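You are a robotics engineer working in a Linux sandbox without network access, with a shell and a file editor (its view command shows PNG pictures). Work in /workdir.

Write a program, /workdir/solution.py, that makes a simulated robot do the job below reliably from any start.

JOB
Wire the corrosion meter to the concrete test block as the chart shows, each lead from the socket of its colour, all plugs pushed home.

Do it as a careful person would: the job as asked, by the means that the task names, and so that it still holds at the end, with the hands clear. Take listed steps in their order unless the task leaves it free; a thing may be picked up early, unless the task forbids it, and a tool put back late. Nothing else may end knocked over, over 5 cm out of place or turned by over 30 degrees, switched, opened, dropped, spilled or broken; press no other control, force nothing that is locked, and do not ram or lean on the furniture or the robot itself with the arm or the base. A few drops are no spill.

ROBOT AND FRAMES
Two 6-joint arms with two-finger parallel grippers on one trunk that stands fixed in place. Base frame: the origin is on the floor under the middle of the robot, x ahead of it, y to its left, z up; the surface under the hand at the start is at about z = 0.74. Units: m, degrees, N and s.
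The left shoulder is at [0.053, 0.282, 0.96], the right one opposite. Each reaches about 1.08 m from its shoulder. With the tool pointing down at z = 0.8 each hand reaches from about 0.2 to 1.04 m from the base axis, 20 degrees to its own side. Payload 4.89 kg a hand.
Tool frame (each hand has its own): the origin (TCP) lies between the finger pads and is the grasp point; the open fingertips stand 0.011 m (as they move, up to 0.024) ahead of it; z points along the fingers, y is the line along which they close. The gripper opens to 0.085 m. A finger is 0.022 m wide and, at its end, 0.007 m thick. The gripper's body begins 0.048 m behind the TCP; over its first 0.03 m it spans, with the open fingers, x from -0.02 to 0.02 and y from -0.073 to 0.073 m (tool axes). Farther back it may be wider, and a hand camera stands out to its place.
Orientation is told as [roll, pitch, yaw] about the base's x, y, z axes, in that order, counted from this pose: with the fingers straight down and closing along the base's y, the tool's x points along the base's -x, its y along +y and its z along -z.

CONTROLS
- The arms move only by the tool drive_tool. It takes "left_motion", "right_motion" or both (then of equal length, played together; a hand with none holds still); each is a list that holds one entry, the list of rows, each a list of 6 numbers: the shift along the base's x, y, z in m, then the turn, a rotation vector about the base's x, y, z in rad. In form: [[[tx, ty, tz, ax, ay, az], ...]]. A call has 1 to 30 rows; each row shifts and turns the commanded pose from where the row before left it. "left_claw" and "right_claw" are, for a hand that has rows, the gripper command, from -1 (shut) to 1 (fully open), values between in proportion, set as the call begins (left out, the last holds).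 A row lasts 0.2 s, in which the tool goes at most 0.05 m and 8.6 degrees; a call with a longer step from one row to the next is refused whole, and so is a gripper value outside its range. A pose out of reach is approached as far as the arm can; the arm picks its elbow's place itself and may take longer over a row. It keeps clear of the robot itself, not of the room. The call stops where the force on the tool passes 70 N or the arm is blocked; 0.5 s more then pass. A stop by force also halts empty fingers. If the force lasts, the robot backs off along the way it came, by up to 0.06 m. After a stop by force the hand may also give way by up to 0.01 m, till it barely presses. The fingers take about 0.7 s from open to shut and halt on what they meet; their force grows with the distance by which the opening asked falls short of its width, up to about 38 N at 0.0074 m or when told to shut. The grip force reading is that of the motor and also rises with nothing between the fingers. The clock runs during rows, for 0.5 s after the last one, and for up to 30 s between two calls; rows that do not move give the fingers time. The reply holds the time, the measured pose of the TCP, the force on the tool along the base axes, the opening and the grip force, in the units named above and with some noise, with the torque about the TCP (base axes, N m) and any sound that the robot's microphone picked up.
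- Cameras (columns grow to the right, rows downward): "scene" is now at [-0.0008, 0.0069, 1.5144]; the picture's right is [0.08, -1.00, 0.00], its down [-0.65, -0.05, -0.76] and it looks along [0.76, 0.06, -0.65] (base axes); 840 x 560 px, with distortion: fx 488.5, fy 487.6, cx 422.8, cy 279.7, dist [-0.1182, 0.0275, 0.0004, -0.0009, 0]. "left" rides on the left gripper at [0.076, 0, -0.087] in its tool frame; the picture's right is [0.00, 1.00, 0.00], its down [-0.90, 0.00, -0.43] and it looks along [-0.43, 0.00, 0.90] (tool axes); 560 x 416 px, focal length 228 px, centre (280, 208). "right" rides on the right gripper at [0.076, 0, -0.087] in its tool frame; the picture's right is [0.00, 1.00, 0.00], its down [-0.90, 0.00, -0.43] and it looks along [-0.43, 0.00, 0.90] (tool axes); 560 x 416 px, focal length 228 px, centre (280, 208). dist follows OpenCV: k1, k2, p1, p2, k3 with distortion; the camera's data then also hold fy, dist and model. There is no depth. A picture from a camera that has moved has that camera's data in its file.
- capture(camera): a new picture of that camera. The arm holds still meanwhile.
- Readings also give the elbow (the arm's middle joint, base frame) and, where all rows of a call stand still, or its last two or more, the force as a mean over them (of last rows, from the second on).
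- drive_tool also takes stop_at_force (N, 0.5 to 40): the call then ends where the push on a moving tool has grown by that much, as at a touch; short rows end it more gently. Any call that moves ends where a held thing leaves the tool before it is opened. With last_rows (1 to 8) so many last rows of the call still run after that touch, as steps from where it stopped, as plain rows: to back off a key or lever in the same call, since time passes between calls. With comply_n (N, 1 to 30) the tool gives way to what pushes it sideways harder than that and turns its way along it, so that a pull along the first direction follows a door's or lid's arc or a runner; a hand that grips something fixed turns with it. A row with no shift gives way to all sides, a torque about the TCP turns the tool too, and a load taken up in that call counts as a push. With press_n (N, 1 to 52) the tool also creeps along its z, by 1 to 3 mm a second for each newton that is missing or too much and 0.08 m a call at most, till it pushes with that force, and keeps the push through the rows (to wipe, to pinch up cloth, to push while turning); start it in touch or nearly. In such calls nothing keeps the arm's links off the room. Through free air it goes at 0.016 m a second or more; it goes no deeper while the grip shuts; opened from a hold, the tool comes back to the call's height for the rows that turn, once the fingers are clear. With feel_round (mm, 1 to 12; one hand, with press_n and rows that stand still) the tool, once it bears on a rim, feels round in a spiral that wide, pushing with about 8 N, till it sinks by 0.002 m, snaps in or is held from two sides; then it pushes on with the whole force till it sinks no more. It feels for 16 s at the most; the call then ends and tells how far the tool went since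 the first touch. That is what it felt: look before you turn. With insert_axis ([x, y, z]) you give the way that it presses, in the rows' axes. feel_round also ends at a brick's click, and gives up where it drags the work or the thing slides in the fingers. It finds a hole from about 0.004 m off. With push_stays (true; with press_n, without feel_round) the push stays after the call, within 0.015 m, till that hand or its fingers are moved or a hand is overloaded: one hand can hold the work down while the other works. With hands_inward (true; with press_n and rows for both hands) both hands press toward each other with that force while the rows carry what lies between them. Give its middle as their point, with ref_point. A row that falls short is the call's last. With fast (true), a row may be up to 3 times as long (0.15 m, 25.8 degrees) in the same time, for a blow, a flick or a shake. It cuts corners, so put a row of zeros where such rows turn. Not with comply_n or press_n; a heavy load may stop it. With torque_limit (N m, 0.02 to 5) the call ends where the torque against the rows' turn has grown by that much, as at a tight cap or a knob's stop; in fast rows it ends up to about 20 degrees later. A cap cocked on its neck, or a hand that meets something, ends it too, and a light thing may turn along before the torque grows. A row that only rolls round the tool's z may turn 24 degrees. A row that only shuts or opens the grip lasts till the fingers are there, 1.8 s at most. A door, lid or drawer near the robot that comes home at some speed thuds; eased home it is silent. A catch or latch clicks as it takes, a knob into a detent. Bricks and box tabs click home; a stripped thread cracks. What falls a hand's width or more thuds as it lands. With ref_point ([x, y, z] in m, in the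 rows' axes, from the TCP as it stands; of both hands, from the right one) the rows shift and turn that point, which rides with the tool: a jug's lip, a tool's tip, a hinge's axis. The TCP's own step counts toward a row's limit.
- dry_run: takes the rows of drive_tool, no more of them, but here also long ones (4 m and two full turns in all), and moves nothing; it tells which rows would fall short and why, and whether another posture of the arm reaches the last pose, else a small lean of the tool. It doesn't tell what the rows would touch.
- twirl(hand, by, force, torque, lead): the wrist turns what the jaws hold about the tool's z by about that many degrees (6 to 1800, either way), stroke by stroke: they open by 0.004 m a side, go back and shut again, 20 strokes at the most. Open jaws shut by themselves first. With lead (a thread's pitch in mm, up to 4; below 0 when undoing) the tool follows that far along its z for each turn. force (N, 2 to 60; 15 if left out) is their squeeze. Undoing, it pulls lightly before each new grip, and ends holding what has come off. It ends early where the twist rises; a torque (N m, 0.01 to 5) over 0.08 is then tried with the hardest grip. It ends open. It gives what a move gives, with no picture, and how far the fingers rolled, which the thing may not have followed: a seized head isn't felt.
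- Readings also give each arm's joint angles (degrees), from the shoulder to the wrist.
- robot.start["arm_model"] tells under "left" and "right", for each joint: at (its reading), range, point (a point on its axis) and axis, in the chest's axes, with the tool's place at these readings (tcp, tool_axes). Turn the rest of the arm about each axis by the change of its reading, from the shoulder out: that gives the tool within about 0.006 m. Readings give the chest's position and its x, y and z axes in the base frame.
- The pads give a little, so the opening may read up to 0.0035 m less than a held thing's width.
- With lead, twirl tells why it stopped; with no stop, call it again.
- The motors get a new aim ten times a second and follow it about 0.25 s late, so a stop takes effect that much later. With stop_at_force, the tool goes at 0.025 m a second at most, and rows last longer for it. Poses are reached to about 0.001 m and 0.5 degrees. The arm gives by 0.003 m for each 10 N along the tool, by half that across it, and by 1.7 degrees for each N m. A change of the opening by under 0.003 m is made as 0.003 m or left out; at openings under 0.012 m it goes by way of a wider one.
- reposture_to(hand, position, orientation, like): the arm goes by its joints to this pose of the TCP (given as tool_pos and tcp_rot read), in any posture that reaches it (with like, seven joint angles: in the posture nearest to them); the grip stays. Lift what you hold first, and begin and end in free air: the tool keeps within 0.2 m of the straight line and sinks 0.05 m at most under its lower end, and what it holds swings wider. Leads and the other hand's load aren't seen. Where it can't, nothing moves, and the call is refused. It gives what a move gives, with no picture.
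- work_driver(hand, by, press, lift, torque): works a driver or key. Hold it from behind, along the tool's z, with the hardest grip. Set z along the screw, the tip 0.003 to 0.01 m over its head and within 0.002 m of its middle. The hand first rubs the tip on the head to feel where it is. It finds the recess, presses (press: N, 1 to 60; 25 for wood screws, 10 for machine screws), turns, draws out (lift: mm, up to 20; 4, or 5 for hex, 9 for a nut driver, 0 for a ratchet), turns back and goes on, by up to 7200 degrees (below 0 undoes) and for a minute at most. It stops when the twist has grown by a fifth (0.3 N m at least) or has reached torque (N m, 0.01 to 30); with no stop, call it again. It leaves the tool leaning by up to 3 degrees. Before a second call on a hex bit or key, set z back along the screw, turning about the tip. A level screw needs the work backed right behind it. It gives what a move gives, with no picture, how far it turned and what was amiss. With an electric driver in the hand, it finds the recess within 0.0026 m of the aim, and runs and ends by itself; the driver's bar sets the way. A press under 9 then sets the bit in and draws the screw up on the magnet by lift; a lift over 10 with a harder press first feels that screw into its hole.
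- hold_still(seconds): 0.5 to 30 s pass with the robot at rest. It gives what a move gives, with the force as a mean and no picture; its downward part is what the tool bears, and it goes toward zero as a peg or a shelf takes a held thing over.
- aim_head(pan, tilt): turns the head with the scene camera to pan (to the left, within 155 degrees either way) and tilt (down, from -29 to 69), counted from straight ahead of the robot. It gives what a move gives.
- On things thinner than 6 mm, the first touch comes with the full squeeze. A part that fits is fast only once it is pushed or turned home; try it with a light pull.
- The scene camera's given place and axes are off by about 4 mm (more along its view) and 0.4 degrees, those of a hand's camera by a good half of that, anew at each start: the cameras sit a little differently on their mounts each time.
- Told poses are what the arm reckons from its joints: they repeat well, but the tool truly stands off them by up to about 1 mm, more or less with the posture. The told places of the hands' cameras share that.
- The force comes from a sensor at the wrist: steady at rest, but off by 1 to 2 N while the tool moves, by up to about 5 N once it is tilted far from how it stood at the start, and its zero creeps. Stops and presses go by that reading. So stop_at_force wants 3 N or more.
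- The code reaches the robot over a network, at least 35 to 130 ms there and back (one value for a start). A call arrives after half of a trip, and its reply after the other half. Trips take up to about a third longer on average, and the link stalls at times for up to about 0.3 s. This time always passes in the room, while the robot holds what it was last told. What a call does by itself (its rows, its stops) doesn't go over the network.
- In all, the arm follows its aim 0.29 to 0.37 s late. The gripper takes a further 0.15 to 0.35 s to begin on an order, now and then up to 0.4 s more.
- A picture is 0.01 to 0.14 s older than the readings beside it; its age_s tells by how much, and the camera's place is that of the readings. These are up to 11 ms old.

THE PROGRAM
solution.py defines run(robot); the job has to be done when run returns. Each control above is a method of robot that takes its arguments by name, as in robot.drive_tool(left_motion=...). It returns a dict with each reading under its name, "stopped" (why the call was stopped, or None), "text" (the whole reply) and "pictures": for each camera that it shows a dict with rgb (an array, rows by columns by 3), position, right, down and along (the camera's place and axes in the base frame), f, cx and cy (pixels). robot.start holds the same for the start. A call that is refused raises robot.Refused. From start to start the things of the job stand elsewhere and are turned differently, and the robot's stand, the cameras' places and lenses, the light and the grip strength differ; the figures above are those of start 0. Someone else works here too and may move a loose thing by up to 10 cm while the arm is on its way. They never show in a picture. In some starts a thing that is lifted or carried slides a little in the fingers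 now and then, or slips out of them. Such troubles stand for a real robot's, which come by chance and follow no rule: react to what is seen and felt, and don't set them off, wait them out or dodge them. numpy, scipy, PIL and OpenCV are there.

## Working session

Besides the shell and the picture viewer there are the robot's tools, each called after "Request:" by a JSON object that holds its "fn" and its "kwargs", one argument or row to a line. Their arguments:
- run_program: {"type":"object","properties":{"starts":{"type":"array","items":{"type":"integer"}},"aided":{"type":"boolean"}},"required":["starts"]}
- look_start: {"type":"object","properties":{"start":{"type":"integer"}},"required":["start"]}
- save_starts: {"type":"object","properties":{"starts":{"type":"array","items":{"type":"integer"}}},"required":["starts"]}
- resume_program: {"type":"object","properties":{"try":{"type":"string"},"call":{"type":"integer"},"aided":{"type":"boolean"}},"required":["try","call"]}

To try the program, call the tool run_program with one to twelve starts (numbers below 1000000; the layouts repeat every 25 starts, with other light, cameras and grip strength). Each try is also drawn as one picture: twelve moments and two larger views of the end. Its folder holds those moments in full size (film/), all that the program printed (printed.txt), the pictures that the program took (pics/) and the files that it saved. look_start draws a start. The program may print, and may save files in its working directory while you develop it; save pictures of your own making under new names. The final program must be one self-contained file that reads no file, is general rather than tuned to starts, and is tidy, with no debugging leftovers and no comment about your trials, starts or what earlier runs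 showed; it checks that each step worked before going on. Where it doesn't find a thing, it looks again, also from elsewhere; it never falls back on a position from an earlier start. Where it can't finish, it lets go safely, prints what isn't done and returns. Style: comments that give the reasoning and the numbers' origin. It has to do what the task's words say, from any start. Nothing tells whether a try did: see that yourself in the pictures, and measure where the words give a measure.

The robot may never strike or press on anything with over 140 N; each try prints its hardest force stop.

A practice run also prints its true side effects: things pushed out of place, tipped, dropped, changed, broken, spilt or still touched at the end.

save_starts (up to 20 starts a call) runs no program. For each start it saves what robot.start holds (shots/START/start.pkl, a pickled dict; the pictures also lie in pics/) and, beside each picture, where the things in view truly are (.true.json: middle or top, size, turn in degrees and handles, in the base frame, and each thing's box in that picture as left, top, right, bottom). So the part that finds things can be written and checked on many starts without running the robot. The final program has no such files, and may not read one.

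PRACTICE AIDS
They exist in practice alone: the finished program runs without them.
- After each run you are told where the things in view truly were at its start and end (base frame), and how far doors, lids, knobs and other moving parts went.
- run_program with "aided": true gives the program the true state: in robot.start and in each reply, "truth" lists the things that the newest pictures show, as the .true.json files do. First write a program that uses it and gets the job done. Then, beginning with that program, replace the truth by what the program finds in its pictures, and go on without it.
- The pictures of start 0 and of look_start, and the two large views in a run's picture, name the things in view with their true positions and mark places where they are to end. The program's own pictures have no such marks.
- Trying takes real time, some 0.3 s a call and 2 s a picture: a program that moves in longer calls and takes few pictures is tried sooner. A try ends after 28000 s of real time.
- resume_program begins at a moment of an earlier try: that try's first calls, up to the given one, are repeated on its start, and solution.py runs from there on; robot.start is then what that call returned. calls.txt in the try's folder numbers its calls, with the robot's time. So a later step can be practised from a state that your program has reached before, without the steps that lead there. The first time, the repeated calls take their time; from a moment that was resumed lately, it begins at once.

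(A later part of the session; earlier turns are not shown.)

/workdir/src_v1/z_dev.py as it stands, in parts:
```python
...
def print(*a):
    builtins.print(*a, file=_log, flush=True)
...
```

```bash
cd /workdir && sed -n '/wire blue meter/,$p' runs/011_start11/log.txt | cut -c1-200; echo ------; sed -n '/wire blue block/,$p' runs/011_start14/log.txt | cut -c1-200; echo -----; sed -n '/wire green meter/,$p' runs/011_start19/log.txt | cut -c1-200; cat lib.py mont.py
```

```text
[55][56]wire blue meter [0.771 0.355] 92 s0.99  of 2
[57]   hover [0.772  0.3561] 93 s1.00 
   short -0.0002 width 0.0129
[58]   hold [-0.4 -1.2  1.1 -0.9] [ 0.9 -1.2  0.3 -1.8] s0.85  
[59]   probe True [ 2.8 -0.4 -0.5] [-1.2 -3.2 -1.7]
   push 20 True [16.8 -0.5 -0.4] [ 5.8 -3.5 -0.6]
   push 34 True [18.5 -0.3  0.4] [-31.6  -0.1   5.9]
[60]   gap white [ 0.7 -0.6] s0.77
   gap blue [ 0.4 -0.4] s0.77
   gap red [-0.  -0.6] s0.76
   gap green [ 0.6 -0.3] s0.76
[61][62]wire blue block [ 0.721 -0.217] -93 s0.64 CROSSED of 1
[63]   hover [ 0.7209 -0.2183] -94 s0.99 CROSSED
   short 0.0058
[64][65]wire blue block [ 0.722 -0.212] -95 s0.78 CROSSED of 1
[66]   hover [ 0.7212 -0.2181] -95 s0.98 CROSSED
   short 0.0028 width 0.0132
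[67][68]tug blue block [ 0.716 -0.223] -85 s0.95  of 1
   spot [ 0.729 -0.159  0.742] 78 end [ 0.716 -0.223  0.746] of 139
[69]   short 0.0044
[70][71]wire blue block [ 0.716 -0.223] -87 s0.97 CROSSED of 1
[72]   hover [ 0.7152 -0.2263] -88 s0.99 
   short 0.0018 width 0.014
[73][74]nothing seen
[75][76]nothing seen
[77][78]wire blue block [ 0.71  -0.229] -84 s0.82  of 1
[79][80][81]tug blue block [ 0.71  -0.229] -84 s0.83  of 1
   spot [ 0.694 -0.141  0.742] 162 end [ 0.71  -0.229  0.746] of 167
[82]   short 0.0002 width 0.002
[83][84]wire blue block [ 0.703 -0.149] -72 s0.87 CROSSED of 1
[85]   hover [ 0.7053 -0.1568] -67 s0.97 CROSSED
   short 0.0002 width 0.0129
[86]   hold [  1.2   0.    1.1 -10.8] [  1.9   0.    0.5 -11.5] s0.83 MOVED 
[87]   probe True [ 2.9 -0.9  0.1] [0.8 0.3 0.9]
   push 20 False [17.4 -0.1 -1.6] [-0.2  0.7 -1.7]
   push 28 True [21.5  0.  -1.2] [-3.1  0.8 -0.5]
   push 34 True [21.9  0.1 -1.2] [-28.5  -2.    4. ]
[88]   gap white [ 0.4 -0.5] s0.78
   gap blue [ 0.1 -0.5] s0.80
   gap red [ 0.1 -0.3] s0.81
   gap green [ 0.8 -0.3] s0.76
END t 527.4 calls 337 [['blue', 'green', 'red', 'white'], ['blue', 'green', 'red', 'white']]
------
[55][56]wire blue block [ 0.756 -0.283] -109 s1.00  of 1
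[57]   hover [ 0.7556 -0.2829] -109 s0.99 
   short -0.0007 width 0.0128
[58]   hold [-0.8 -0.1  1.  -0.2] [ 0.2 -0.1  0.1  0.9] s0.89  
[59]   probe True [ 2.5  0.6 -0.4] [-4.7 -0.8 -1.4]
   push 20 True [19.3  0.4 -0.7] [-2.7 -0.2 -1. ]
   push 34 True [19.7  0.4 -0.3] [-4.5 -1.7  1.7]
[60]   gap white [0.2 0.6] s0.76
   gap red [0.2 0.3] s0.81
   gap blue [0.1 0.2] s0.81
   gap green [0.9 0.2] s0.77
[61][62]nothing seen
[63][64]nothing seen
[65][66]nothing seen
   spot [ 0.749 -0.002  0.742] 88 end [0.861 0.168 0.742] of 16
[67]   short 0.0028 width 0.0024
[68][69]wire blue meter [0.806 0.122] 29 s1.00  of 1
[70]   hover [0.8069 0.122 ] 29 s1.00 
   short -0.0007 width 0.0132
[71]   hold [ 0.7  0.2  0.8 -2. ] [ 1.7  0.2  0.5 -4.1] s0.93 MOVED 
[72]   probe False [ 1.8  0.2 -0.7] [-1.3 -0.5  0.2]
   feel False [12.5 -0.5 -0.4] [-0.9 -0.3  0.8] [0.8, -15.6, 0.3]
   push 20 False [15.  -0.4 -0.3] [-0.1  0.1  3. ]
   push 28 False [16.9 -0.6 -0.2] [ 4.  -0.2  3. ]
   push 34 True [19.9 -0.6  0.2] [-32.    3.2   9.4]
   push 34 True [19.9 -0.6  0.2] [-31.8   3.4   9.1]
[73]   gap white [0.5 0.2] s0.81
   gap red [-0.2  0.2] s0.79
   gap blue [ 0.4 -0.2] s0.80
   gap green [0.2 0. ] s0.79
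END t 434.8 calls 275 [['blue', 'green', 'red', 'white'], ['blue', 'green', 'red', 'white']]
-----
[49][50]wire green meter [0.709 0.193] 99 s0.91  of 3
[51]   hover [0.709  0.1943] 99 s0.98 
   short -0.0012 width 0.0129
[52]   hold [ 0.7  0.2 -0.1  1.6] [ 1.   0.2  0.3 -2.4] s0.94  
[53]   probe True [ 3.9  0.2 -1.1] [ 0.1 -0.6 -2.6]
   push 20 True [18.1  0.2 -0.6] [-1.3  0.1 -1.4]
   push 34 True [18.9  0.1 -0.2] [-2.5  0.3  1.9]
[54]   gap blue [0.3 0.5] s0.79
   gap white [0.5 0.2] s0.80
   gap red [-0.3  0.2] s0.79
   gap green [0.2 0.6] s0.78
[55][56]wire green block [ 0.701 -0.368] -75 s0.87  of 2
[57]   hover [ 0.7006 -0.3682] -76 s0.83 CROSSED
   short -0.0001 width 0.0133
[58][59]wire blue block [ 0.639 -0.396] -88 s1.00  of 2
[60]   hover [ 0.638  -0.3958] -88 s1.00 
   short 0.0001 width 0.0133
[61]   hold [-0.1  0.   0.1  0.8] [0.2 0.  0.1 0.2] s0.95  
[62]   probe True [ 3.3  0.3 -0.5] [ 0.6 -0.1 -1.7]
   push 20 True [18.4  0.2 -0.2] [-1.4  0.8  0.4]
   push 34 True [19.5  0.2 -0.1] [-1.3  0.3  2.4]
[63]   gap blue [-0.2 -0.3] s0.80
   gap white [-1.1 -0.2] s0.73
   gap red [-0.3 -0.4] s0.79
[64][65]wire green block [ 0.707 -0.399] -38 s0.99  of 1
[66]   hover [ 0.7063 -0.3982] -38 s0.61 
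   short -0.0009 width 0.0133
[67]   hold [ 2.4 -0.1  0.1 -0.1] [ 1.7 -0.1  0.6 -0.5] s0.93  
[68]   probe True [ 3.3 -0.1 -0.6] [-0.5  2.6  0.2]
   push 20 True [16.8 -0.1 -0.4] [ 0.1  1.1 -1.2]
   push 34 True [17.7  0.2 -1.2] [ 0.   0.5 -1.3]
[69]   gap blue [-0.3 -0.5] s0.77
   gap white [-1.  -0.3] s0.68
   gap red [-0.3 -0.4] s0.76
   gap green [-0.  -0.2] s0.72
END t 400.9 calls 264 [['blue', 'green', 'red', 'white'], ['blue', 'green', 'red', 'white']]
VERBOSE=False
import pickle,glob,sys,time
exec(open('/workdir/src/a_core.py').read()); exec(open('/workdir/src/b_see.py').read())
from base import trueplug
from mont import mont
np.set_printoptions(precision=4,suppress=True,linewidth=170)
def ld(f): return pickle.load(open(f,'rb'))
def ld(f):
    p=pickle.load(open(f,'rb'))
    if 'png' in p: p['rgb']=cv2.imdecode(p['png'],1)
    return p
exec(open('/workdir/src/c_arm.py').read()); exec(open('/workdir/src/d_job.py').read())
def posep(p):
    h=p['side']; return np.array(p['read'][h+'_tool_pos']),Rotation.from_euler('xyz',p['read'][h+'_tcp_rot'],degrees=True).as_matrix()@FINGERS_DOWN
def trueheld(p):
    t,R=posep(p); near=t+R[:,2]*0.024
    P=[x for x in p['truth'] if x['name']=='banana plug']
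    x=min(P,key=lambda x:np.linalg.norm(np.array(x['centre'])-near)); c=np.array(x['centre'])
    ends=[np.array(e) for x2 in p['truth'] if x2['name']=='meter lead' for e in x2['corners']]
    e=min(ends,key=lambda e:abs(np.linalg.norm(e-c)-0.028))
    return c,e,x
class FakeArm:
    def __init__(s,p,mount): s.p=p; s.mount=mount; s.pose=posep(p); s.width=p['read'][p['side']+'_width']
    def look(s): return View({**s.p,'position':s.pose[0]+s.pose[1]@s.mount[1]},s.mount[0])
def fakejob(d):
    st=pickle.load(open(d+'/state.pkl','rb')); j=Job.__new__(Job)
    j.meter=Station('meter',None,1,COLOURS); j.block=Station('block',None,-1,None); j.stations=j.meter,j.block
    for s in j.stations: s.row=Row(*st[s.name][:2]); s.colours=st[s.name][3]
    j.mounts={'left':(st['meter'][2],st['meter'][5]),'right':(st['block'][2],st['block'][5])}
    return j
def heldcolours(d):
    import re
    out={};col=None
    for l in open(d+'/log.txt'):
        m=re.search(r'(wire|move|\w+) (green|blue|white|red) (meter|block)',l)
        for n in re.findall(r'\[(\d+)\](?=\[|\s|\w)',l): out[int(n)]=col
        if m: col=m.group(2)
    return out
def outline(im,v,c,A,o,k,parts=None):
    for part in parts or (BODY,RELIEF,PIN):
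        h=cv2.convexHull(((v.pixels(c+part@A.T)-o+.5)*k).astype(np.int32)); cv2.polylines(im,[h],True,(255,0,255),1)
import sys,cv2,numpy as np,pickle,os
def rd(f):
    if f.endswith('.pkl'):
        p=pickle.load(open(f,'rb')); return (p['rgb'] if 'rgb' in p else cv2.imdecode(p['png'],1))[:,:,::-1].copy()
    return cv2.imread(f)
def mont(ims,out,cols=3,sc=1.0,names=None):
    ims=[cv2.resize(i,None,fx=sc,fy=sc,interpolation=cv2.INTER_CUBIC if sc>1 else cv2.INTER_AREA) for i in ims]
    H=max(i.shape[0] for i in ims);W=max(i.shape[1] for i in ims)
    rows=(len(ims)+cols-1)//cols
    o=np.zeros((rows*H,cols*W,3),np.uint8)
    for k,i in enumerate(ims):
        if names: cv2.putText(i,names[k],(3,14),0,0.5,(0,255,255),1)
        o[k//cols*H:k//cols*H+i.shape[0],k%cols*W:k%cols*W+i.shape[1]]=i
    cv2.imwrite(out,o)
if __name__=='__main__':
    fs=sys.argv[4:]
    mont([rd(f) for f in fs],sys.argv[1],int(sys.argv[2]),float(sys.argv[3]),[os.path.basename(f)[:-4] for f in fs])
```

```bash
cd /workdir && d=runs/011_start11 && python3 mont.py v/a.png 3 1.0 $d/shot062*.pkl $d/shot063*.pkl $d/shot066*.pkl $d/shot072*.pkl $d/shot074*.pkl $d/shot079*.pkl && d=runs/011_start14 && python3 mont.py v/b.png 3 1.0 $d/shot013*.pkl $d/shot055*.pkl $d/shot061*.pkl $d/shot063*.pkl $d/shot065*.pkl $d/shot068*.pkl
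```

```text
(no output)
```

View /workdir/v/a.png

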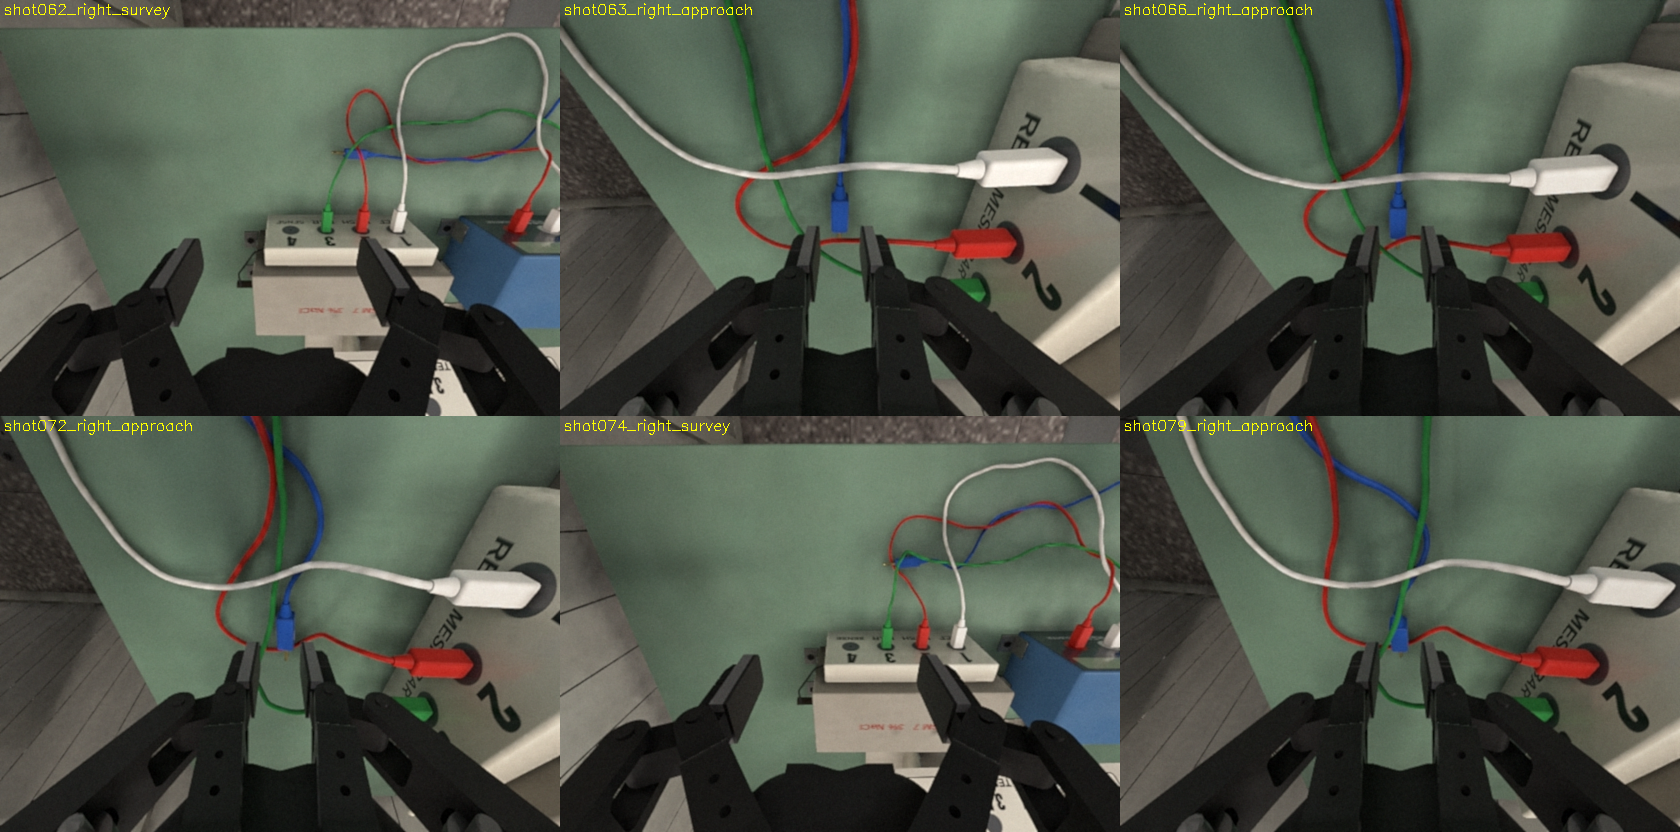

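View /workdir/v/b.png

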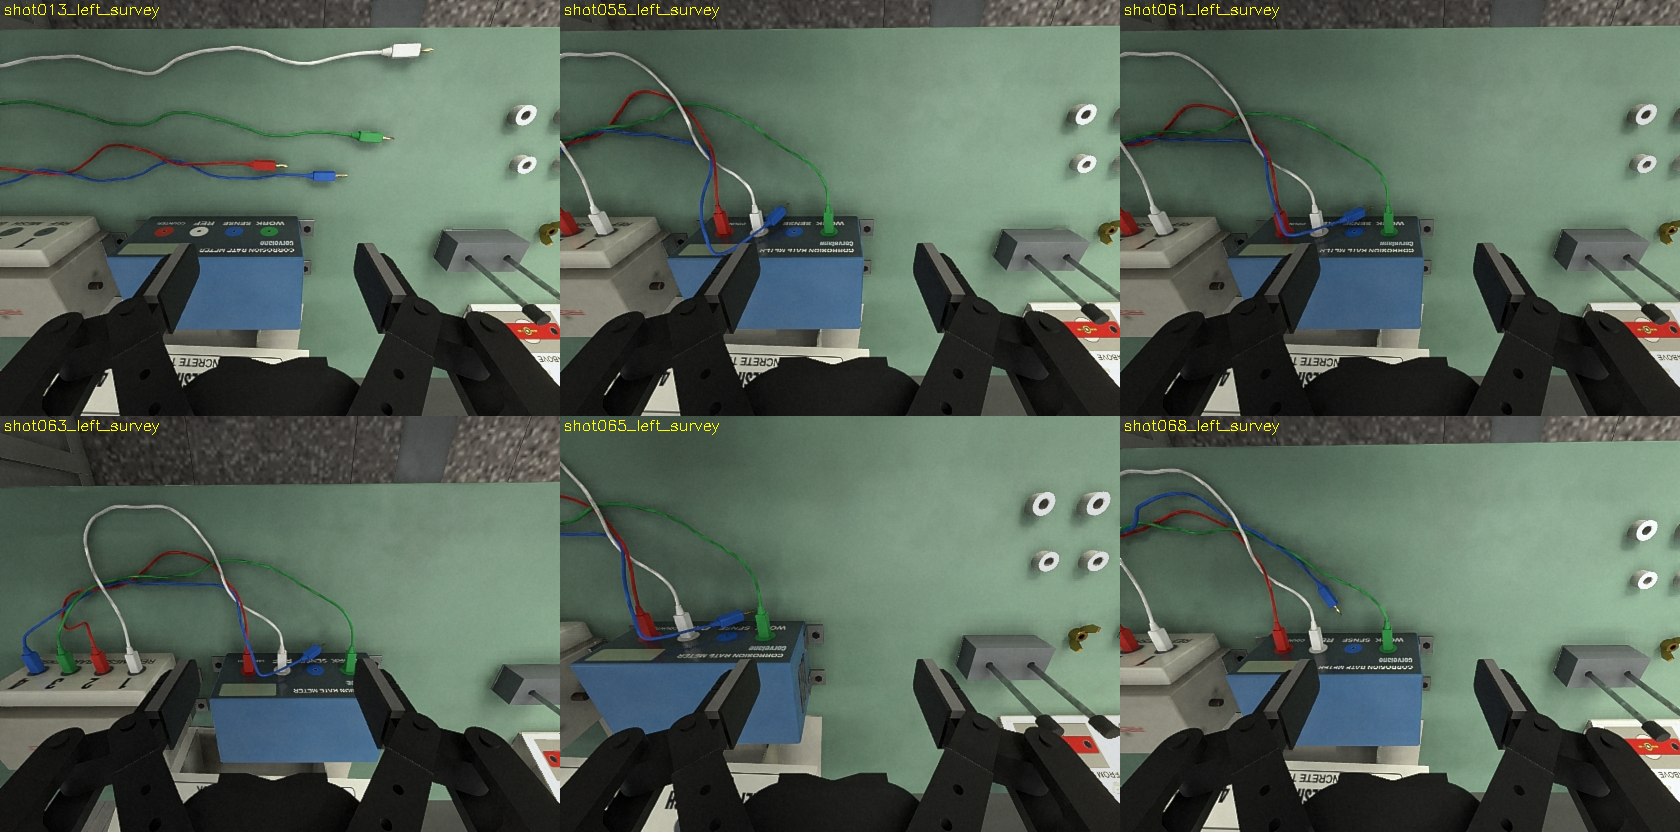

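```bash
cd /workdir && d=runs/011_start14 && python3 mont.py v/a.png 1 2.5 $d/shot012*.pkl && grep -ho 'gap .*' runs/011*/log.txt | awk '{print $NF}' | sort | uniq -c | head -20; cat runs/011_start14/printed.txt; ls runs/011_start14/film
```

```text
      1 s0.63
      1 s0.64
      1 s0.68
      2 s0.69
      3 s0.70
      5 s0.71
      5 s0.72
      1 s0.73
      1 s0.74
      3 s0.75
     10 s0.76
     25 s0.77
     18 s0.78
     33 s0.79
     21 s0.80
     21 s0.81
      8 s0.82
      1 s0.83
END t 434.8 [4, 4]
00_0s.png
01_26s.png
02_49s.png
03_71s.png
04_93s.png
05_120s.png
06_143s.png
07_182s.png
08_227s.png
09_287s.png
10_355s.png
11_435s.png
```

View /workdir/v/a.png

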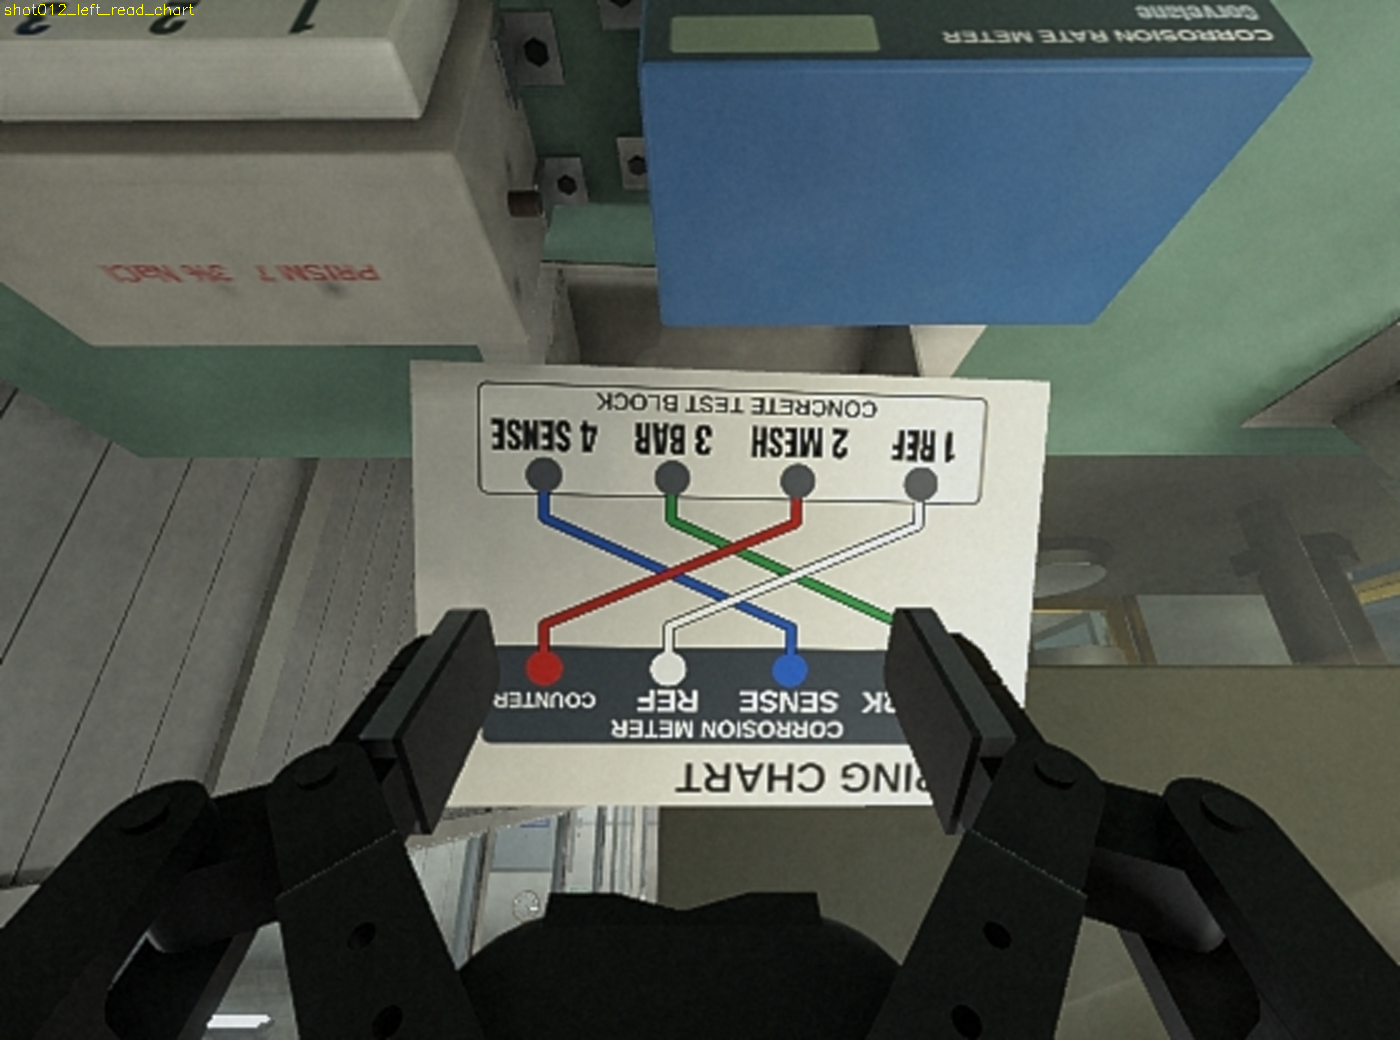

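View /workdir/runs/011_start14/film.png

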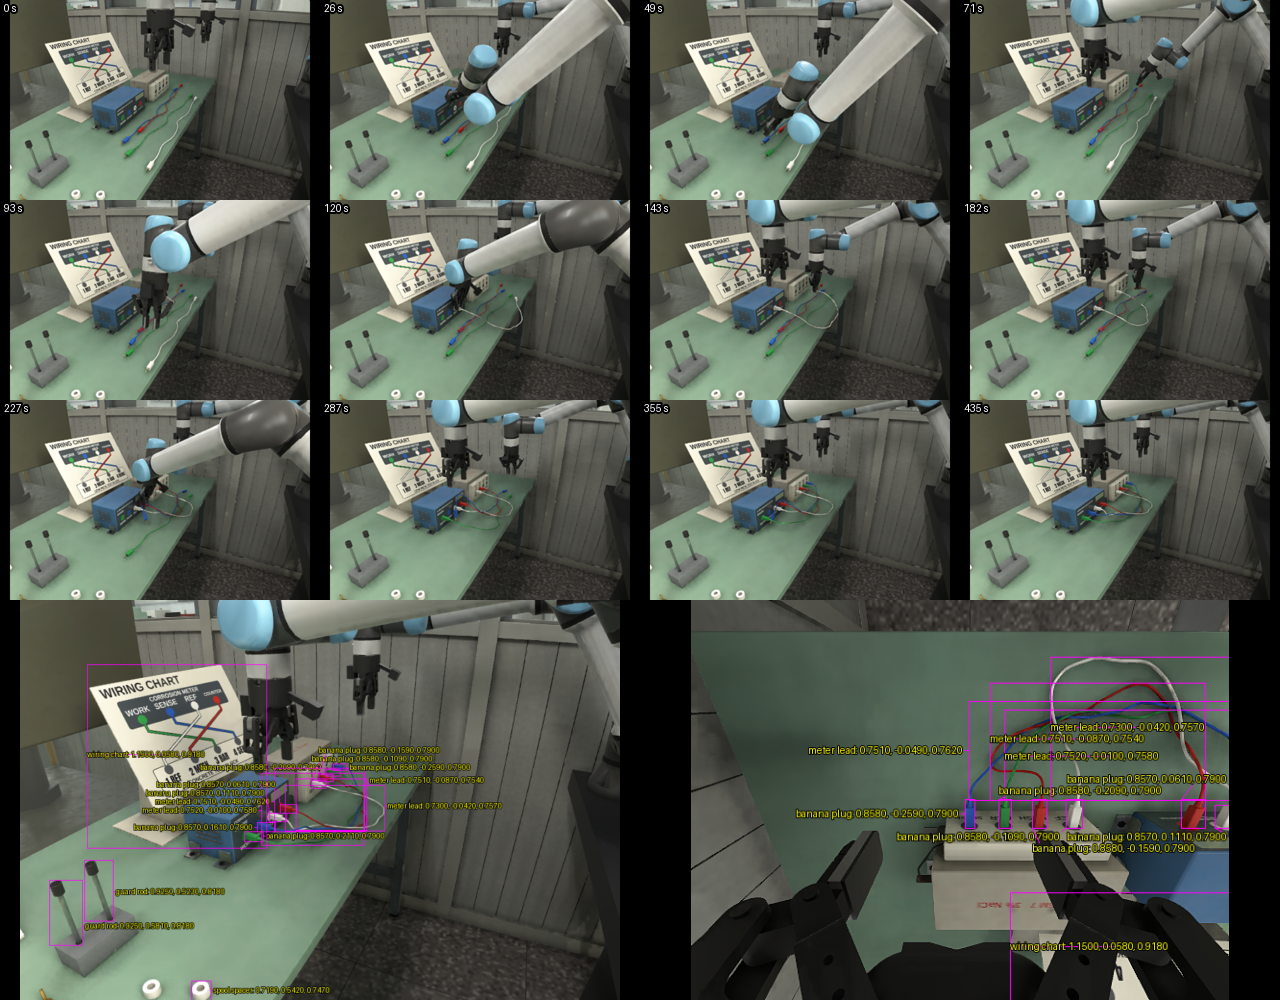

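```bash
cd /workdir && cat runs/0{07,08,09,10,11}*/detail.txt | grep -o "\[['\"].*['\"]\]$" | sed -E 's/-?[0-9]+(\.[0-9]+)?/N/g' | tr "'" '\n' | grep -v '^, $' | grep -v '^\[$' | grep -v '^\]$' | cut -c1-230 | sort | uniq -c | sort -rn | head -50
```

```text
   4998 s z of: [N, N]"]
   2878 ["left joints allow a turn about the tool
   2852 ["right joints allow a turn about the tool
    554 s line, as far along as the tool got"]
    367 s z of: [N, N]", 
    194 heard: snap
    192 s z of: [N, N]", "stopped in row N (left hand): the force on the tool changed by as much as was asked; the commanded pose now lies on the row
    183 s z of: [N, N]", "stopped in row N (right hand): the force on the tool changed by as much as was asked; the commanded pose now lies on the row
     97 , "stopped in row N (right hand): the force on the tool changed by as much as was asked; the commanded pose now lies on the row
     82 , "stopped in row N (left hand): the force on the tool changed by as much as was asked; the commanded pose now lies on the row
     81 stops so far: N
     32 the left tool went since the first touch: [N, N, N]
     32 stopped in row N (left hand): it sank and bears again, or is held from two sides; the commanded pose is now the measured one
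     31 the right tool went since the first touch: [N, N, N]
     31 stops so far: N, the hardest at N N
     31 stopped in row N (right hand): it sank and bears again, or is held from two sides; the commanded pose is now the measured one
     12 the right forearm leant on something, up to N N
      6 right hand out of reach, approached as far as the arm can: row N (row N: joint N at its end (N is at the shoulder); short by N m and N degrees)
      6 , "right joints allow a turn about the tool
      4 left hand out of reach, approached as far as the arm can: row N (row N: joint N at its end (N is at the shoulder); short by N m and N degrees)
      4 , "left joints allow a turn about the tool
      2 stopped in row N (right hand): the arm was blocked (forearm on something outside); the commanded pose is now the measured one
      1 stopped in row N (right hand): the force on the tool passed its limit at N N (the readings are from after the stop); the commanded pose is now the measured onecat: 'runs/007*/detail.txt': No such file or directory
```

```bash
cd /workdir && grep -h 'hold ' runs/0{09,11}*/log.txt | grep -E 'MOVED|lost|no pin' | head -40; python3 - <<'E'
import re,glob,numpy as np
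for d in sorted(glob.glob('/workdir/runs/0[01]*')):
    try: t=open(d+'/log.txt').read()
    except: continue
    for m in re.finditer(r'(wire|move) (\w+) (\w+) \[\s*(\S+)\s+(\S+?)\s*\][^\n]*\n\[\d+\]\s+hover \[\s*(\S+)\s+(\S+?)\s*\]',t):
        a=np.array(m.groups()[3:],float); e=np.hypot(a[0]-a[2],a[1]-a[3])
        if e>0.01: print(d,m.groups(),round(e,3))
E
```

```text
[86]   hold [  1.2   0.    1.1 -10.8] [  1.9   0.    0.5 -11.5] s0.83 MOVED 
[71]   hold [ 0.7  0.2  0.8 -2. ] [ 1.7  0.2  0.5 -4.1] s0.93 MOVED 
[46]   hold [ 0.5 -0.4  0.2 -4.9] [ 0.6 -0.4  0.1 -5.2] s0.87 MOVED 
[52]   hold [-0.1 -0.4  0.2 -3.1] [ 0.4 -0.4  0.1 -4.1] s0.82 MOVED 
[34]   hold [ 2.1  0.4 -2.3  3.4] [ 0.3  0.4  0.  -3.8] s0.53 MOVED 
```

```bash
cd /workdir && grep -n -A14 'shot 57 ' runs/011_start19/detail.txt | sed -E 's/"(left|right) joints allow[^"]*",? ?//g' | cut -c1-330; d=runs/011_start19;  python3 mont.py v/a.png 3 1.0 $d/shot056*.pkl $d/shot057*.pkl $d/shot059*.pkl $d/shot060*.pkl $d/shot065*.pkl $d/shot066*.pkl
```

```text
206:206 shot 57 approach
207-207 r 312.2 {} [0.6984, -0.3562, 0.7862] [0.1, -11.1, -76.3] [0.4, 1.1, 0.6] 0.0237 0.0 []
208-208 r 313.9 {'stop_at_force': 6} [0.6998, -0.36, 0.7698] [0.2, -11.1, -76.3] [1.5, 1.6, 3.1] 0.0241 0.0 []
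209-209 r 316.3 {'right_claw': -1.0} [0.6998, -0.3604, 0.7698] [0.3, -11.1, -76.3] [0.7, 1.3, 5.1] 0.0133 38.8 []
210-210 r 317.8 {} [0.699, -0.3608, 0.8386] [0.3, -11.1, -76.3] [1.0, 1.2, -0.9] 0.0133 38.4 []
211-211 r 320.7 {} [0.71, -0.3591, 0.8325] [0.6, 1.0, -0.5] [17.7, 7.3, -6.1] 0.0133 38.6 []
212-212 r 321.8 {} [0.71, -0.3591, 0.8325] [0.6, 1.0, -0.5] [17.3, 7.5, -6.2] 0.0133 38.7 []
213-213 r 324.6 {} [0.6954, -0.362, 0.8396] [-0.2, -10.2, -75.7] [3.1, 1.7, -1.4] 0.0133 39.0 []
214-214 r 326.1 {} [0.6953, -0.3621, 0.7903] [-0.3, -10.2, -75.9] [0.6, 0.6, 0.7] 0.0133 38.5 []
215-215 r 328.0 {'stop_at_force': 4} [0.6962, -0.362, 0.7736] [-0.2, -10.2, -75.9] [2.6, 1.9, 1.1] 0.0133 38.6 ["stopped in row 6 (right hand): the force on the tool changed by as much as was asked; the commanded pose now lies on the row's line, as far along as the tool got"]
216-216 r 329.3 {'right_claw': -0.43529411764705883} [0.6955, -0.3625, 0.7739] [-0.2, -10.2, -75.9] [0.4, 0.9, 0.2] 0.0241 0.1 []
217-217 r 331.0 {} [0.6961, -0.3623, 0.9101] [-0.2, -10.2, -75.9] [0.5, 0.7, -0.5] 0.0241 0.0 []
218-218 r 333.9 {'right_claw': 1.0} [0.7219, -0.4273, 0.9803] [-0.3, 1.0, 0.2] [0.4, 0.5, -0.5] 0.0851 0.1 []
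219-219 shot 58 survey
220-220 shot 59 survey
```

View /workdir/v/a.png

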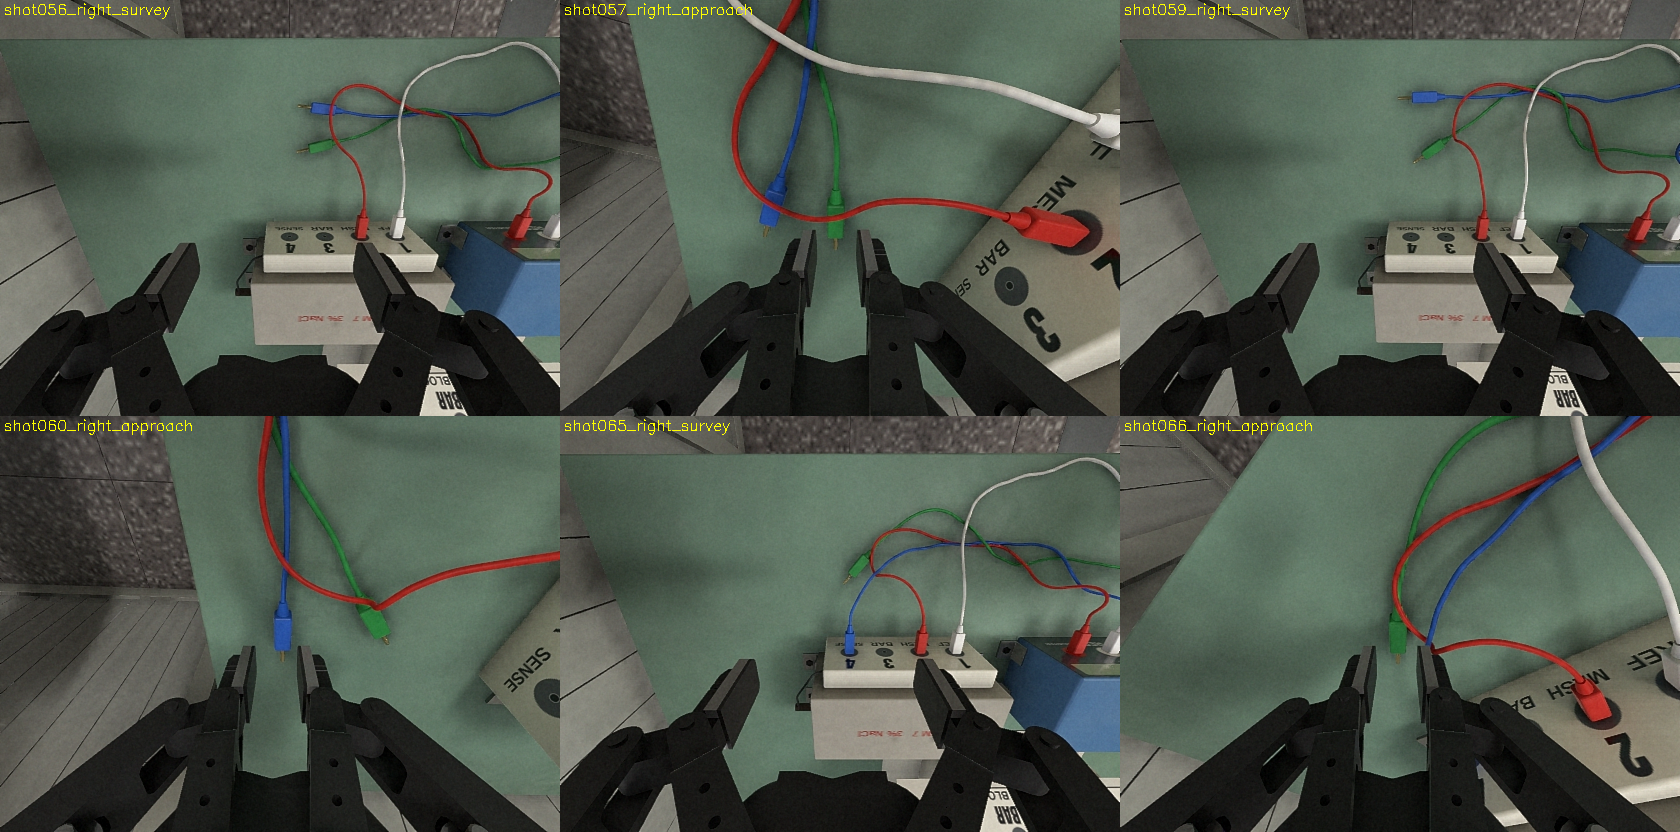

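```bash
cd /workdir && python3 - <<'E'
import re,glob,numpy as np
for d in sorted(glob.glob('/workdir/runs/011*')):
    out=[];F=[]
    L=open(d+'/detail.txt').read().split('\n')
    for i,l in enumerate(L):
        m=re.match(r"\d+ (\w) \S+ \{'\w+_claw': -1.0\} \[(.*?)\] \[(.*?)\] \[(.*?)\] (\S+)",l)
        if m and 0.011<float(m[5])<0.015:
            r=eval(m[3]); out.append(f"{m[1]}{r[0]:.1f}/{r[1]:.1f}")
    print(d[-8:],*out)
    for i,l in enumerate(L):
        m=re.match(r"\d+ (\w) \S+ \{\} \[(.*?)\] \[(.*?)\] \[(.*?)\] (\S+)",l)
        if m and 0.011<float(m[5])<0.015: F.append(np.linalg.norm(eval(m[4])))
    print('    F',np.sort(F)[-6:].round(1))
E
```

```text
_start11 l0.0/-13.1 r0.0/-12.8 r-0.6/-10.9 l0.5/-12.0 r-0.5/-10.3 l0.2/-13.0 l0.4/-11.8 r0.7/-12.8 r-0.6/-13.5 r-0.1/-12.9
    F [ 3.3 17.3 43.3 43.3 67.7 67.8]
_start14 l0.0/-13.1 r-0.2/-12.8 r-0.1/-11.6 l0.7/-10.8 l0.4/-10.1 r-0.2/-11.3 r-0.1/-11.4 l0.0/-13.6
    F [1.5 1.7 1.8 1.8 1.9 2.1]
_start15 r-0.2/-13.0 l0.1/-13.2 r-0.3/-11.3 l0.3/-13.0 l0.7/-11.8 r0.1/-9.2 l0.9/-10.6 r-0.4/-13.0
    F [1.  1.  1.1 1.1 1.2 1.3]
_start17 r-0.1/-12.8 l-0.1/-13.0 l0.5/-12.3 r-0.5/-11.5 l0.4/-11.4 r-0.3/-11.4 r-0.4/-9.5 l0.5/-10.0
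    F [1.5 1.6 1.6 1.7 1.7 1.8]
_start19 r-0.3/-13.0 l-0.5/-13.1 r-0.3/-10.9 l-0.3/-13.2 l-0.1/-13.1 l0.3/-11.9 r0.3/-11.1 r-0.5/-12.1 r-0.2/-11.1
    F [ 1.3  1.4  1.8  3.8 19.8 20.1]
1_start2 l-0.2/-13.0 r-0.1/-13.4 l0.2/-11.5 r0.1/-13.0 r-0.4/-12.1 l0.2/-11.8 l0.3/-10.7 r0.1/-13.0
    F [1.8 1.8 1.9 2.1 2.2 2.5]
_start20 r-0.2/-13.0 l0.0/-13.4 l0.1/-11.6 r0.0/-12.9 l0.5/-11.7 r-0.2/-11.5 l0.0/-13.3 r0.0/-11.5
    F [1.7 1.8 1.9 1.9 2.  2.1]
1_start3 r0.1/-13.1 l0.0/-13.0 r-0.4/-11.8 l0.4/-11.9 l0.5/-11.8 r-0.5/-11.0 r-0.2/-10.6 l0.5/-11.5
    F [1.2 1.2 1.5 1.5 1.5 1.7]
```

```bash
cd /workdir && sh() { sed -E 's/"(left|right) joints allow[^"]*",? ?//g; s/the force on the tool changed by as much as was asked; the commanded pose now lies on the row.s line, as far along as the tool got/TOUCH/' | cut -c1-260; }; sed -n '/shot 66 /,/shot 74 /p' runs/011_start11/detail.txt | sh; echo; sed -n '/shot 19 /,/shot 31 /p' runs/011_start15/detail.txt | grep -v ' l ' | sh
```

```text
240 shot 66 approach
241 r 365.2 {} [0.7235, -0.2062, 0.7868] [0.4, -13.0, -95.8] [0.5, -0.1, 1.1] 0.0244 0.0 []
242 r 366.9 {'stop_at_force': 6} [0.7248, -0.2098, 0.7727] [1.0, -13.1, -95.8] [2.2, 0.8, 3.3] 0.0249 0.9 ["stopped in row 5 (right hand): TOUCH"]
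243 r 368.2 {'right_claw': -1.0} [0.725, -0.21, 0.7743] [0.7, -12.8, -95.7] [2.0, 1.0, 5.7] 0.0132 34.2 []
244 r 369.7 {} [0.7246, -0.2102, 0.8422] [0.5, -12.8, -95.7] [0.4, -1.4, -0.6] 0.0132 34.2 []
245 r 373.2 {} [0.7093, -0.2868, 0.8342] [4.1, -0.8, -1.0] [14.2, 66.1, -4.5] 0.0132 34.1 []
246 r 374.4 {} [0.7092, -0.2867, 0.8341] [4.1, -0.7, -1.0] [13.9, 66.1, -4.6] 0.0132 33.9 []
247 r 377.7 {} [0.7273, -0.2343, 0.8415] [-2.2, -11.4, -94.4] [15.3, -0.9, -8.0] 0.0132 33.6 []
248 r 379.2 {} [0.7207, -0.2089, 0.7973] [-3.0, -11.9, -95.1] [0.6, -0.9, 1.0] 0.0132 34.1 []
249 r 381.1 {'stop_at_force': 4} [0.7209, -0.2089, 0.7766] [-3.0, -11.9, -95.1] [0.8, -0.4, 0.6] 0.0132 33.5 []
250 r 382.6 {'right_claw': -0.43529411764705883} [0.7209, -0.2089, 0.7766] [-3.0, -11.9, -95.1] [0.9, -0.2, 0.7] 0.0241 0.1 []
251 r 384.3 {} [0.7206, -0.2089, 0.9127] [-3.0, -11.9, -95.1] [0.3, -0.7, 0.3] 0.0241 0.1 []
252 r 387.6 {'right_claw': 1.0} [0.7221, -0.3241, 0.9825] [-1.0, -0.7, -0.5] [-0.1, 0.7, 0.5] 0.0851 0.0 []
253 shot 67 survey
254 shot 68 survey
255 r 392.4 {'right_claw': -0.6235294117647059} [0.7214, -0.174, 0.912] [-0.7, -13.3, 77.1] [0.9, 0.1, 0.1] 0.0165 0.1 []
256 r 393.9 {} [0.7221, -0.1742, 0.8084] [-0.7, -13.4, 77.1] [0.5, -0.2, 0.7] 0.0165 0.0 []
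257 shot 69 tug
258 r 395.5 {} [0.7209, -0.1699, 0.7855] [-0.6, -13.3, 77.1] [0.9, -0.1, 1.3] 0.0165 0.1 []
259 r 397.2 {'stop_at_force': 6} [0.7227, -0.1656, 0.7702] [-0.9, -13.4, 77.1] [2.0, -0.1, 5.7] 0.0165 1.0 []
260 r 398.5 {} [0.7218, -0.1746, 0.8084] [-0.7, -13.4, 77.0] [1.8, -0.2, 0.5] 0.0165 0.0 []
261 r 400.0 {} [0.7219, -0.1742, 0.9117] [-0.7, -13.3, 77.0] [1.4, 0.1, 0.0] 0.0165 0.2 []
262 r 402.9 {'right_claw': 1.0} [0.7217, -0.3245, 0.9822] [-1.1, -0.7, -0.6] [0.5, -0.3, 0.5] 0.0851 0.0 []
263 shot 70 survey
264 shot 71 survey
265 r 408.0 {'right_claw': -0.43529411764705883} [0.7108, -0.2042, 0.9115] [-0.7, -13.5, -87.8] [1.1, -0.2, 0.9] 0.0235 0.1 []
266 r 409.5 {} [0.7111, -0.2042, 0.8111] [-0.6, -13.5, -87.7] [0.6, -0.9, 0.8] 0.0235 0.1 []
267 shot 72 approach
268 r 411.8 {} [0.71, -0.2134, 0.7892] [-0.6, -13.5, -88.2] [1.4, -0.1, 1.4] 0.0235 0.0 []
269 r 413.5 {'stop_at_force': 6} [0.7102, -0.217, 0.7714] [-0.6, -13.5, -88.2] [0.7, -0.5, 0.8] 0.0235 0.0 []
270 r 414.8 {'right_claw': -1.0} [0.7103, -0.2171, 0.7715] [-0.6, -13.5, -88.2] [0.9, -0.4, 1.1] 0.014 33.4 []
271 r 416.3 {} [0.7102, -0.2171, 0.8413] [-0.7, -13.5, -88.2] [0.3, 0.3, -0.6] 0.014 33.6 []
272 r 419.6 {} [0.7037, -0.2944, 0.8351] [0.7, -1.2, -0.9] [14.7, 40.2, -6.3] 0.0137 34.1 []
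273 r 420.7 {} [0.7037, -0.2944, 0.8351] [0.7, -1.2, -0.9] [14.8, 40.2, -6.4] 0.0137 33.7 []
274 r 424.0 {} [0.7078, -0.2315, 0.8422] [-2.2, -12.9, -87.8] [2.6, -1.6, -1.3] 0.0137 33.7 []
275 r 425.5 {} [0.7103, -0.2173, 0.7915] [-2.2, -12.9, -87.9] [0.7, -1.2, 1.5] 0.0137 33.7 []
276 r 427.4 {'stop_at_force': 4} [0.7106, -0.2174, 0.7715] [-2.2, -12.9, -87.9] [0.1, -0.2, 1.1] 0.0137 33.5 []
277 r 428.7 {'right_claw': -0.43529411764705883} [0.7106, -0.2174, 0.7715] [-2.2, -12.9, -87.9] [0.2, -0.2, 0.5] 0.0241 0.1 []
278 r 430.4 {} [0.7104, -0.2172, 0.9098] [-2.2, -12.9, -87.9] [0.5, -0.4, 0.5] 0.0241 0.0 []
279 r 433.8 {'right_claw': 1.0} [0.726, -0.3251, 0.9796] [0.1, 0.1, -0.2] [1.3, 0.2, 0.3] 0.0851 0.0 []
280 shot 73 survey
281 shot 74 survey

57 shot 19 see_hold
58 r 75.4 {} [0.7575, -0.1599, 0.8272] [0.0, -13.5, 0.1] [-0.2, -0.4, 0.0] 0.0131 32.0 []
59 r 76.7 {} [0.7708, -0.1597, 0.8146] [0.0, -13.5, 0.1] [0.1, -0.6, -0.4] 0.0131 31.8 []
60 r 77.8 {} [0.7714, -0.1608, 0.8136] [0.0, -13.5, 0.1] [-0.5, 0.0, 0.1] 0.0131 31.7 []
61 shot 20 insert
62 r 79.8 {'stop_at_force': 6} [0.7808, -0.1602, 0.8137] [0.1, -13.4, 0.2] [-0.8, 2.0, -0.2] 0.0131 31.9 []
63 r 82.9 {'stop_at_force': 20} [0.7956, -0.1604, 0.8139] [0.4, -13.0, 0.2] [-3.4, 2.8, -0.5] 0.0128 32.7 ['heard: snap', "stopped in row 13 (right hand): TOUCH"]
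64 r 85.0 {'stop_at_force': 34} [0.7961, -0.1601, 0.8142] [-0.2, -12.0, 0.1] [-4.7, 0.0, 1.2] 0.0128 31.4 ["stopped in row 7 (right hand): TOUCH"]
65 r 86.7 {'right_claw': -0.43529411764705883} [0.7961, -0.1602, 0.8143] [-0.1, -12.1, 0.0] [-0.6, -0.1, -0.3] 0.0239 0.0 []
66 r 88.2 {} [0.7967, -0.1597, 0.9094] [-0.1, -12.1, 0.0] [-0.4, -0.3, 0.0] 0.0239 0.1 []
67 r 89.6 {} [0.8401, -0.2547, 0.909] [-0.1, 1.4, 0.1] [-0.4, 0.4, 0.5] 0.0239 0.0 []
68 shot 21 gaps
69 r 91.7 {'right_claw': 1.0} [0.7264, -0.3244, 0.9797] [-0.2, 1.5, 0.1] [0.0, 0.6, 0.4] 0.0851 0.0 []
70 shot 22 survey
71 shot 23 survey
74 shot 24 approach
80 shot 25 see_hold
84 shot 26 insert
91 shot 27 gaps
93 shot 28 survey
94 shot 29 survey
95 r 133.1 {'right_claw': -0.43529411764705883} [0.6872, -0.3931, 0.9099] [-0.3, -11.3, -92.2] [0.0, -0.4, 0.6] 0.0245 0.0 []
96 r 134.6 {} [0.6874, -0.393, 0.8096] [-0.3, -11.3, -92.1] [-0.6, -0.5, 0.8] 0.0245 0.1 []
97 shot 30 approach
98 r 136.3 {} [0.688, -0.3992, 0.7872] [-0.3, -11.3, -92.7] [-0.7, -0.4, 0.6] 0.0245 0.1 []
99 r 138.0 {'stop_at_force': 6} [0.6874, -0.4035, 0.77] [-0.3, -11.3, -92.6] [-0.5, -0.2, 0.8] 0.0245 0.0 []
100 r 139.3 {'right_claw': -1.0} [0.6874, -0.4034, 0.7701] [-0.3, -11.3, -92.6] [-0.5, 0.0, 0.5] 0.0128 31.8 []
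101 r 140.7 {} [0.6875, -0.4035, 0.8393] [-0.3, -11.3, -92.6] [-0.6, -0.4, 0.1] 0.0128 32.2 []
102 r 144.0 {} [0.7056, -0.2083, 0.8345] [0.1, 1.3, 0.0] [-0.5, 0.1, 0.7] 0.0131 31.7 []
103 shot 31 see_hold
```

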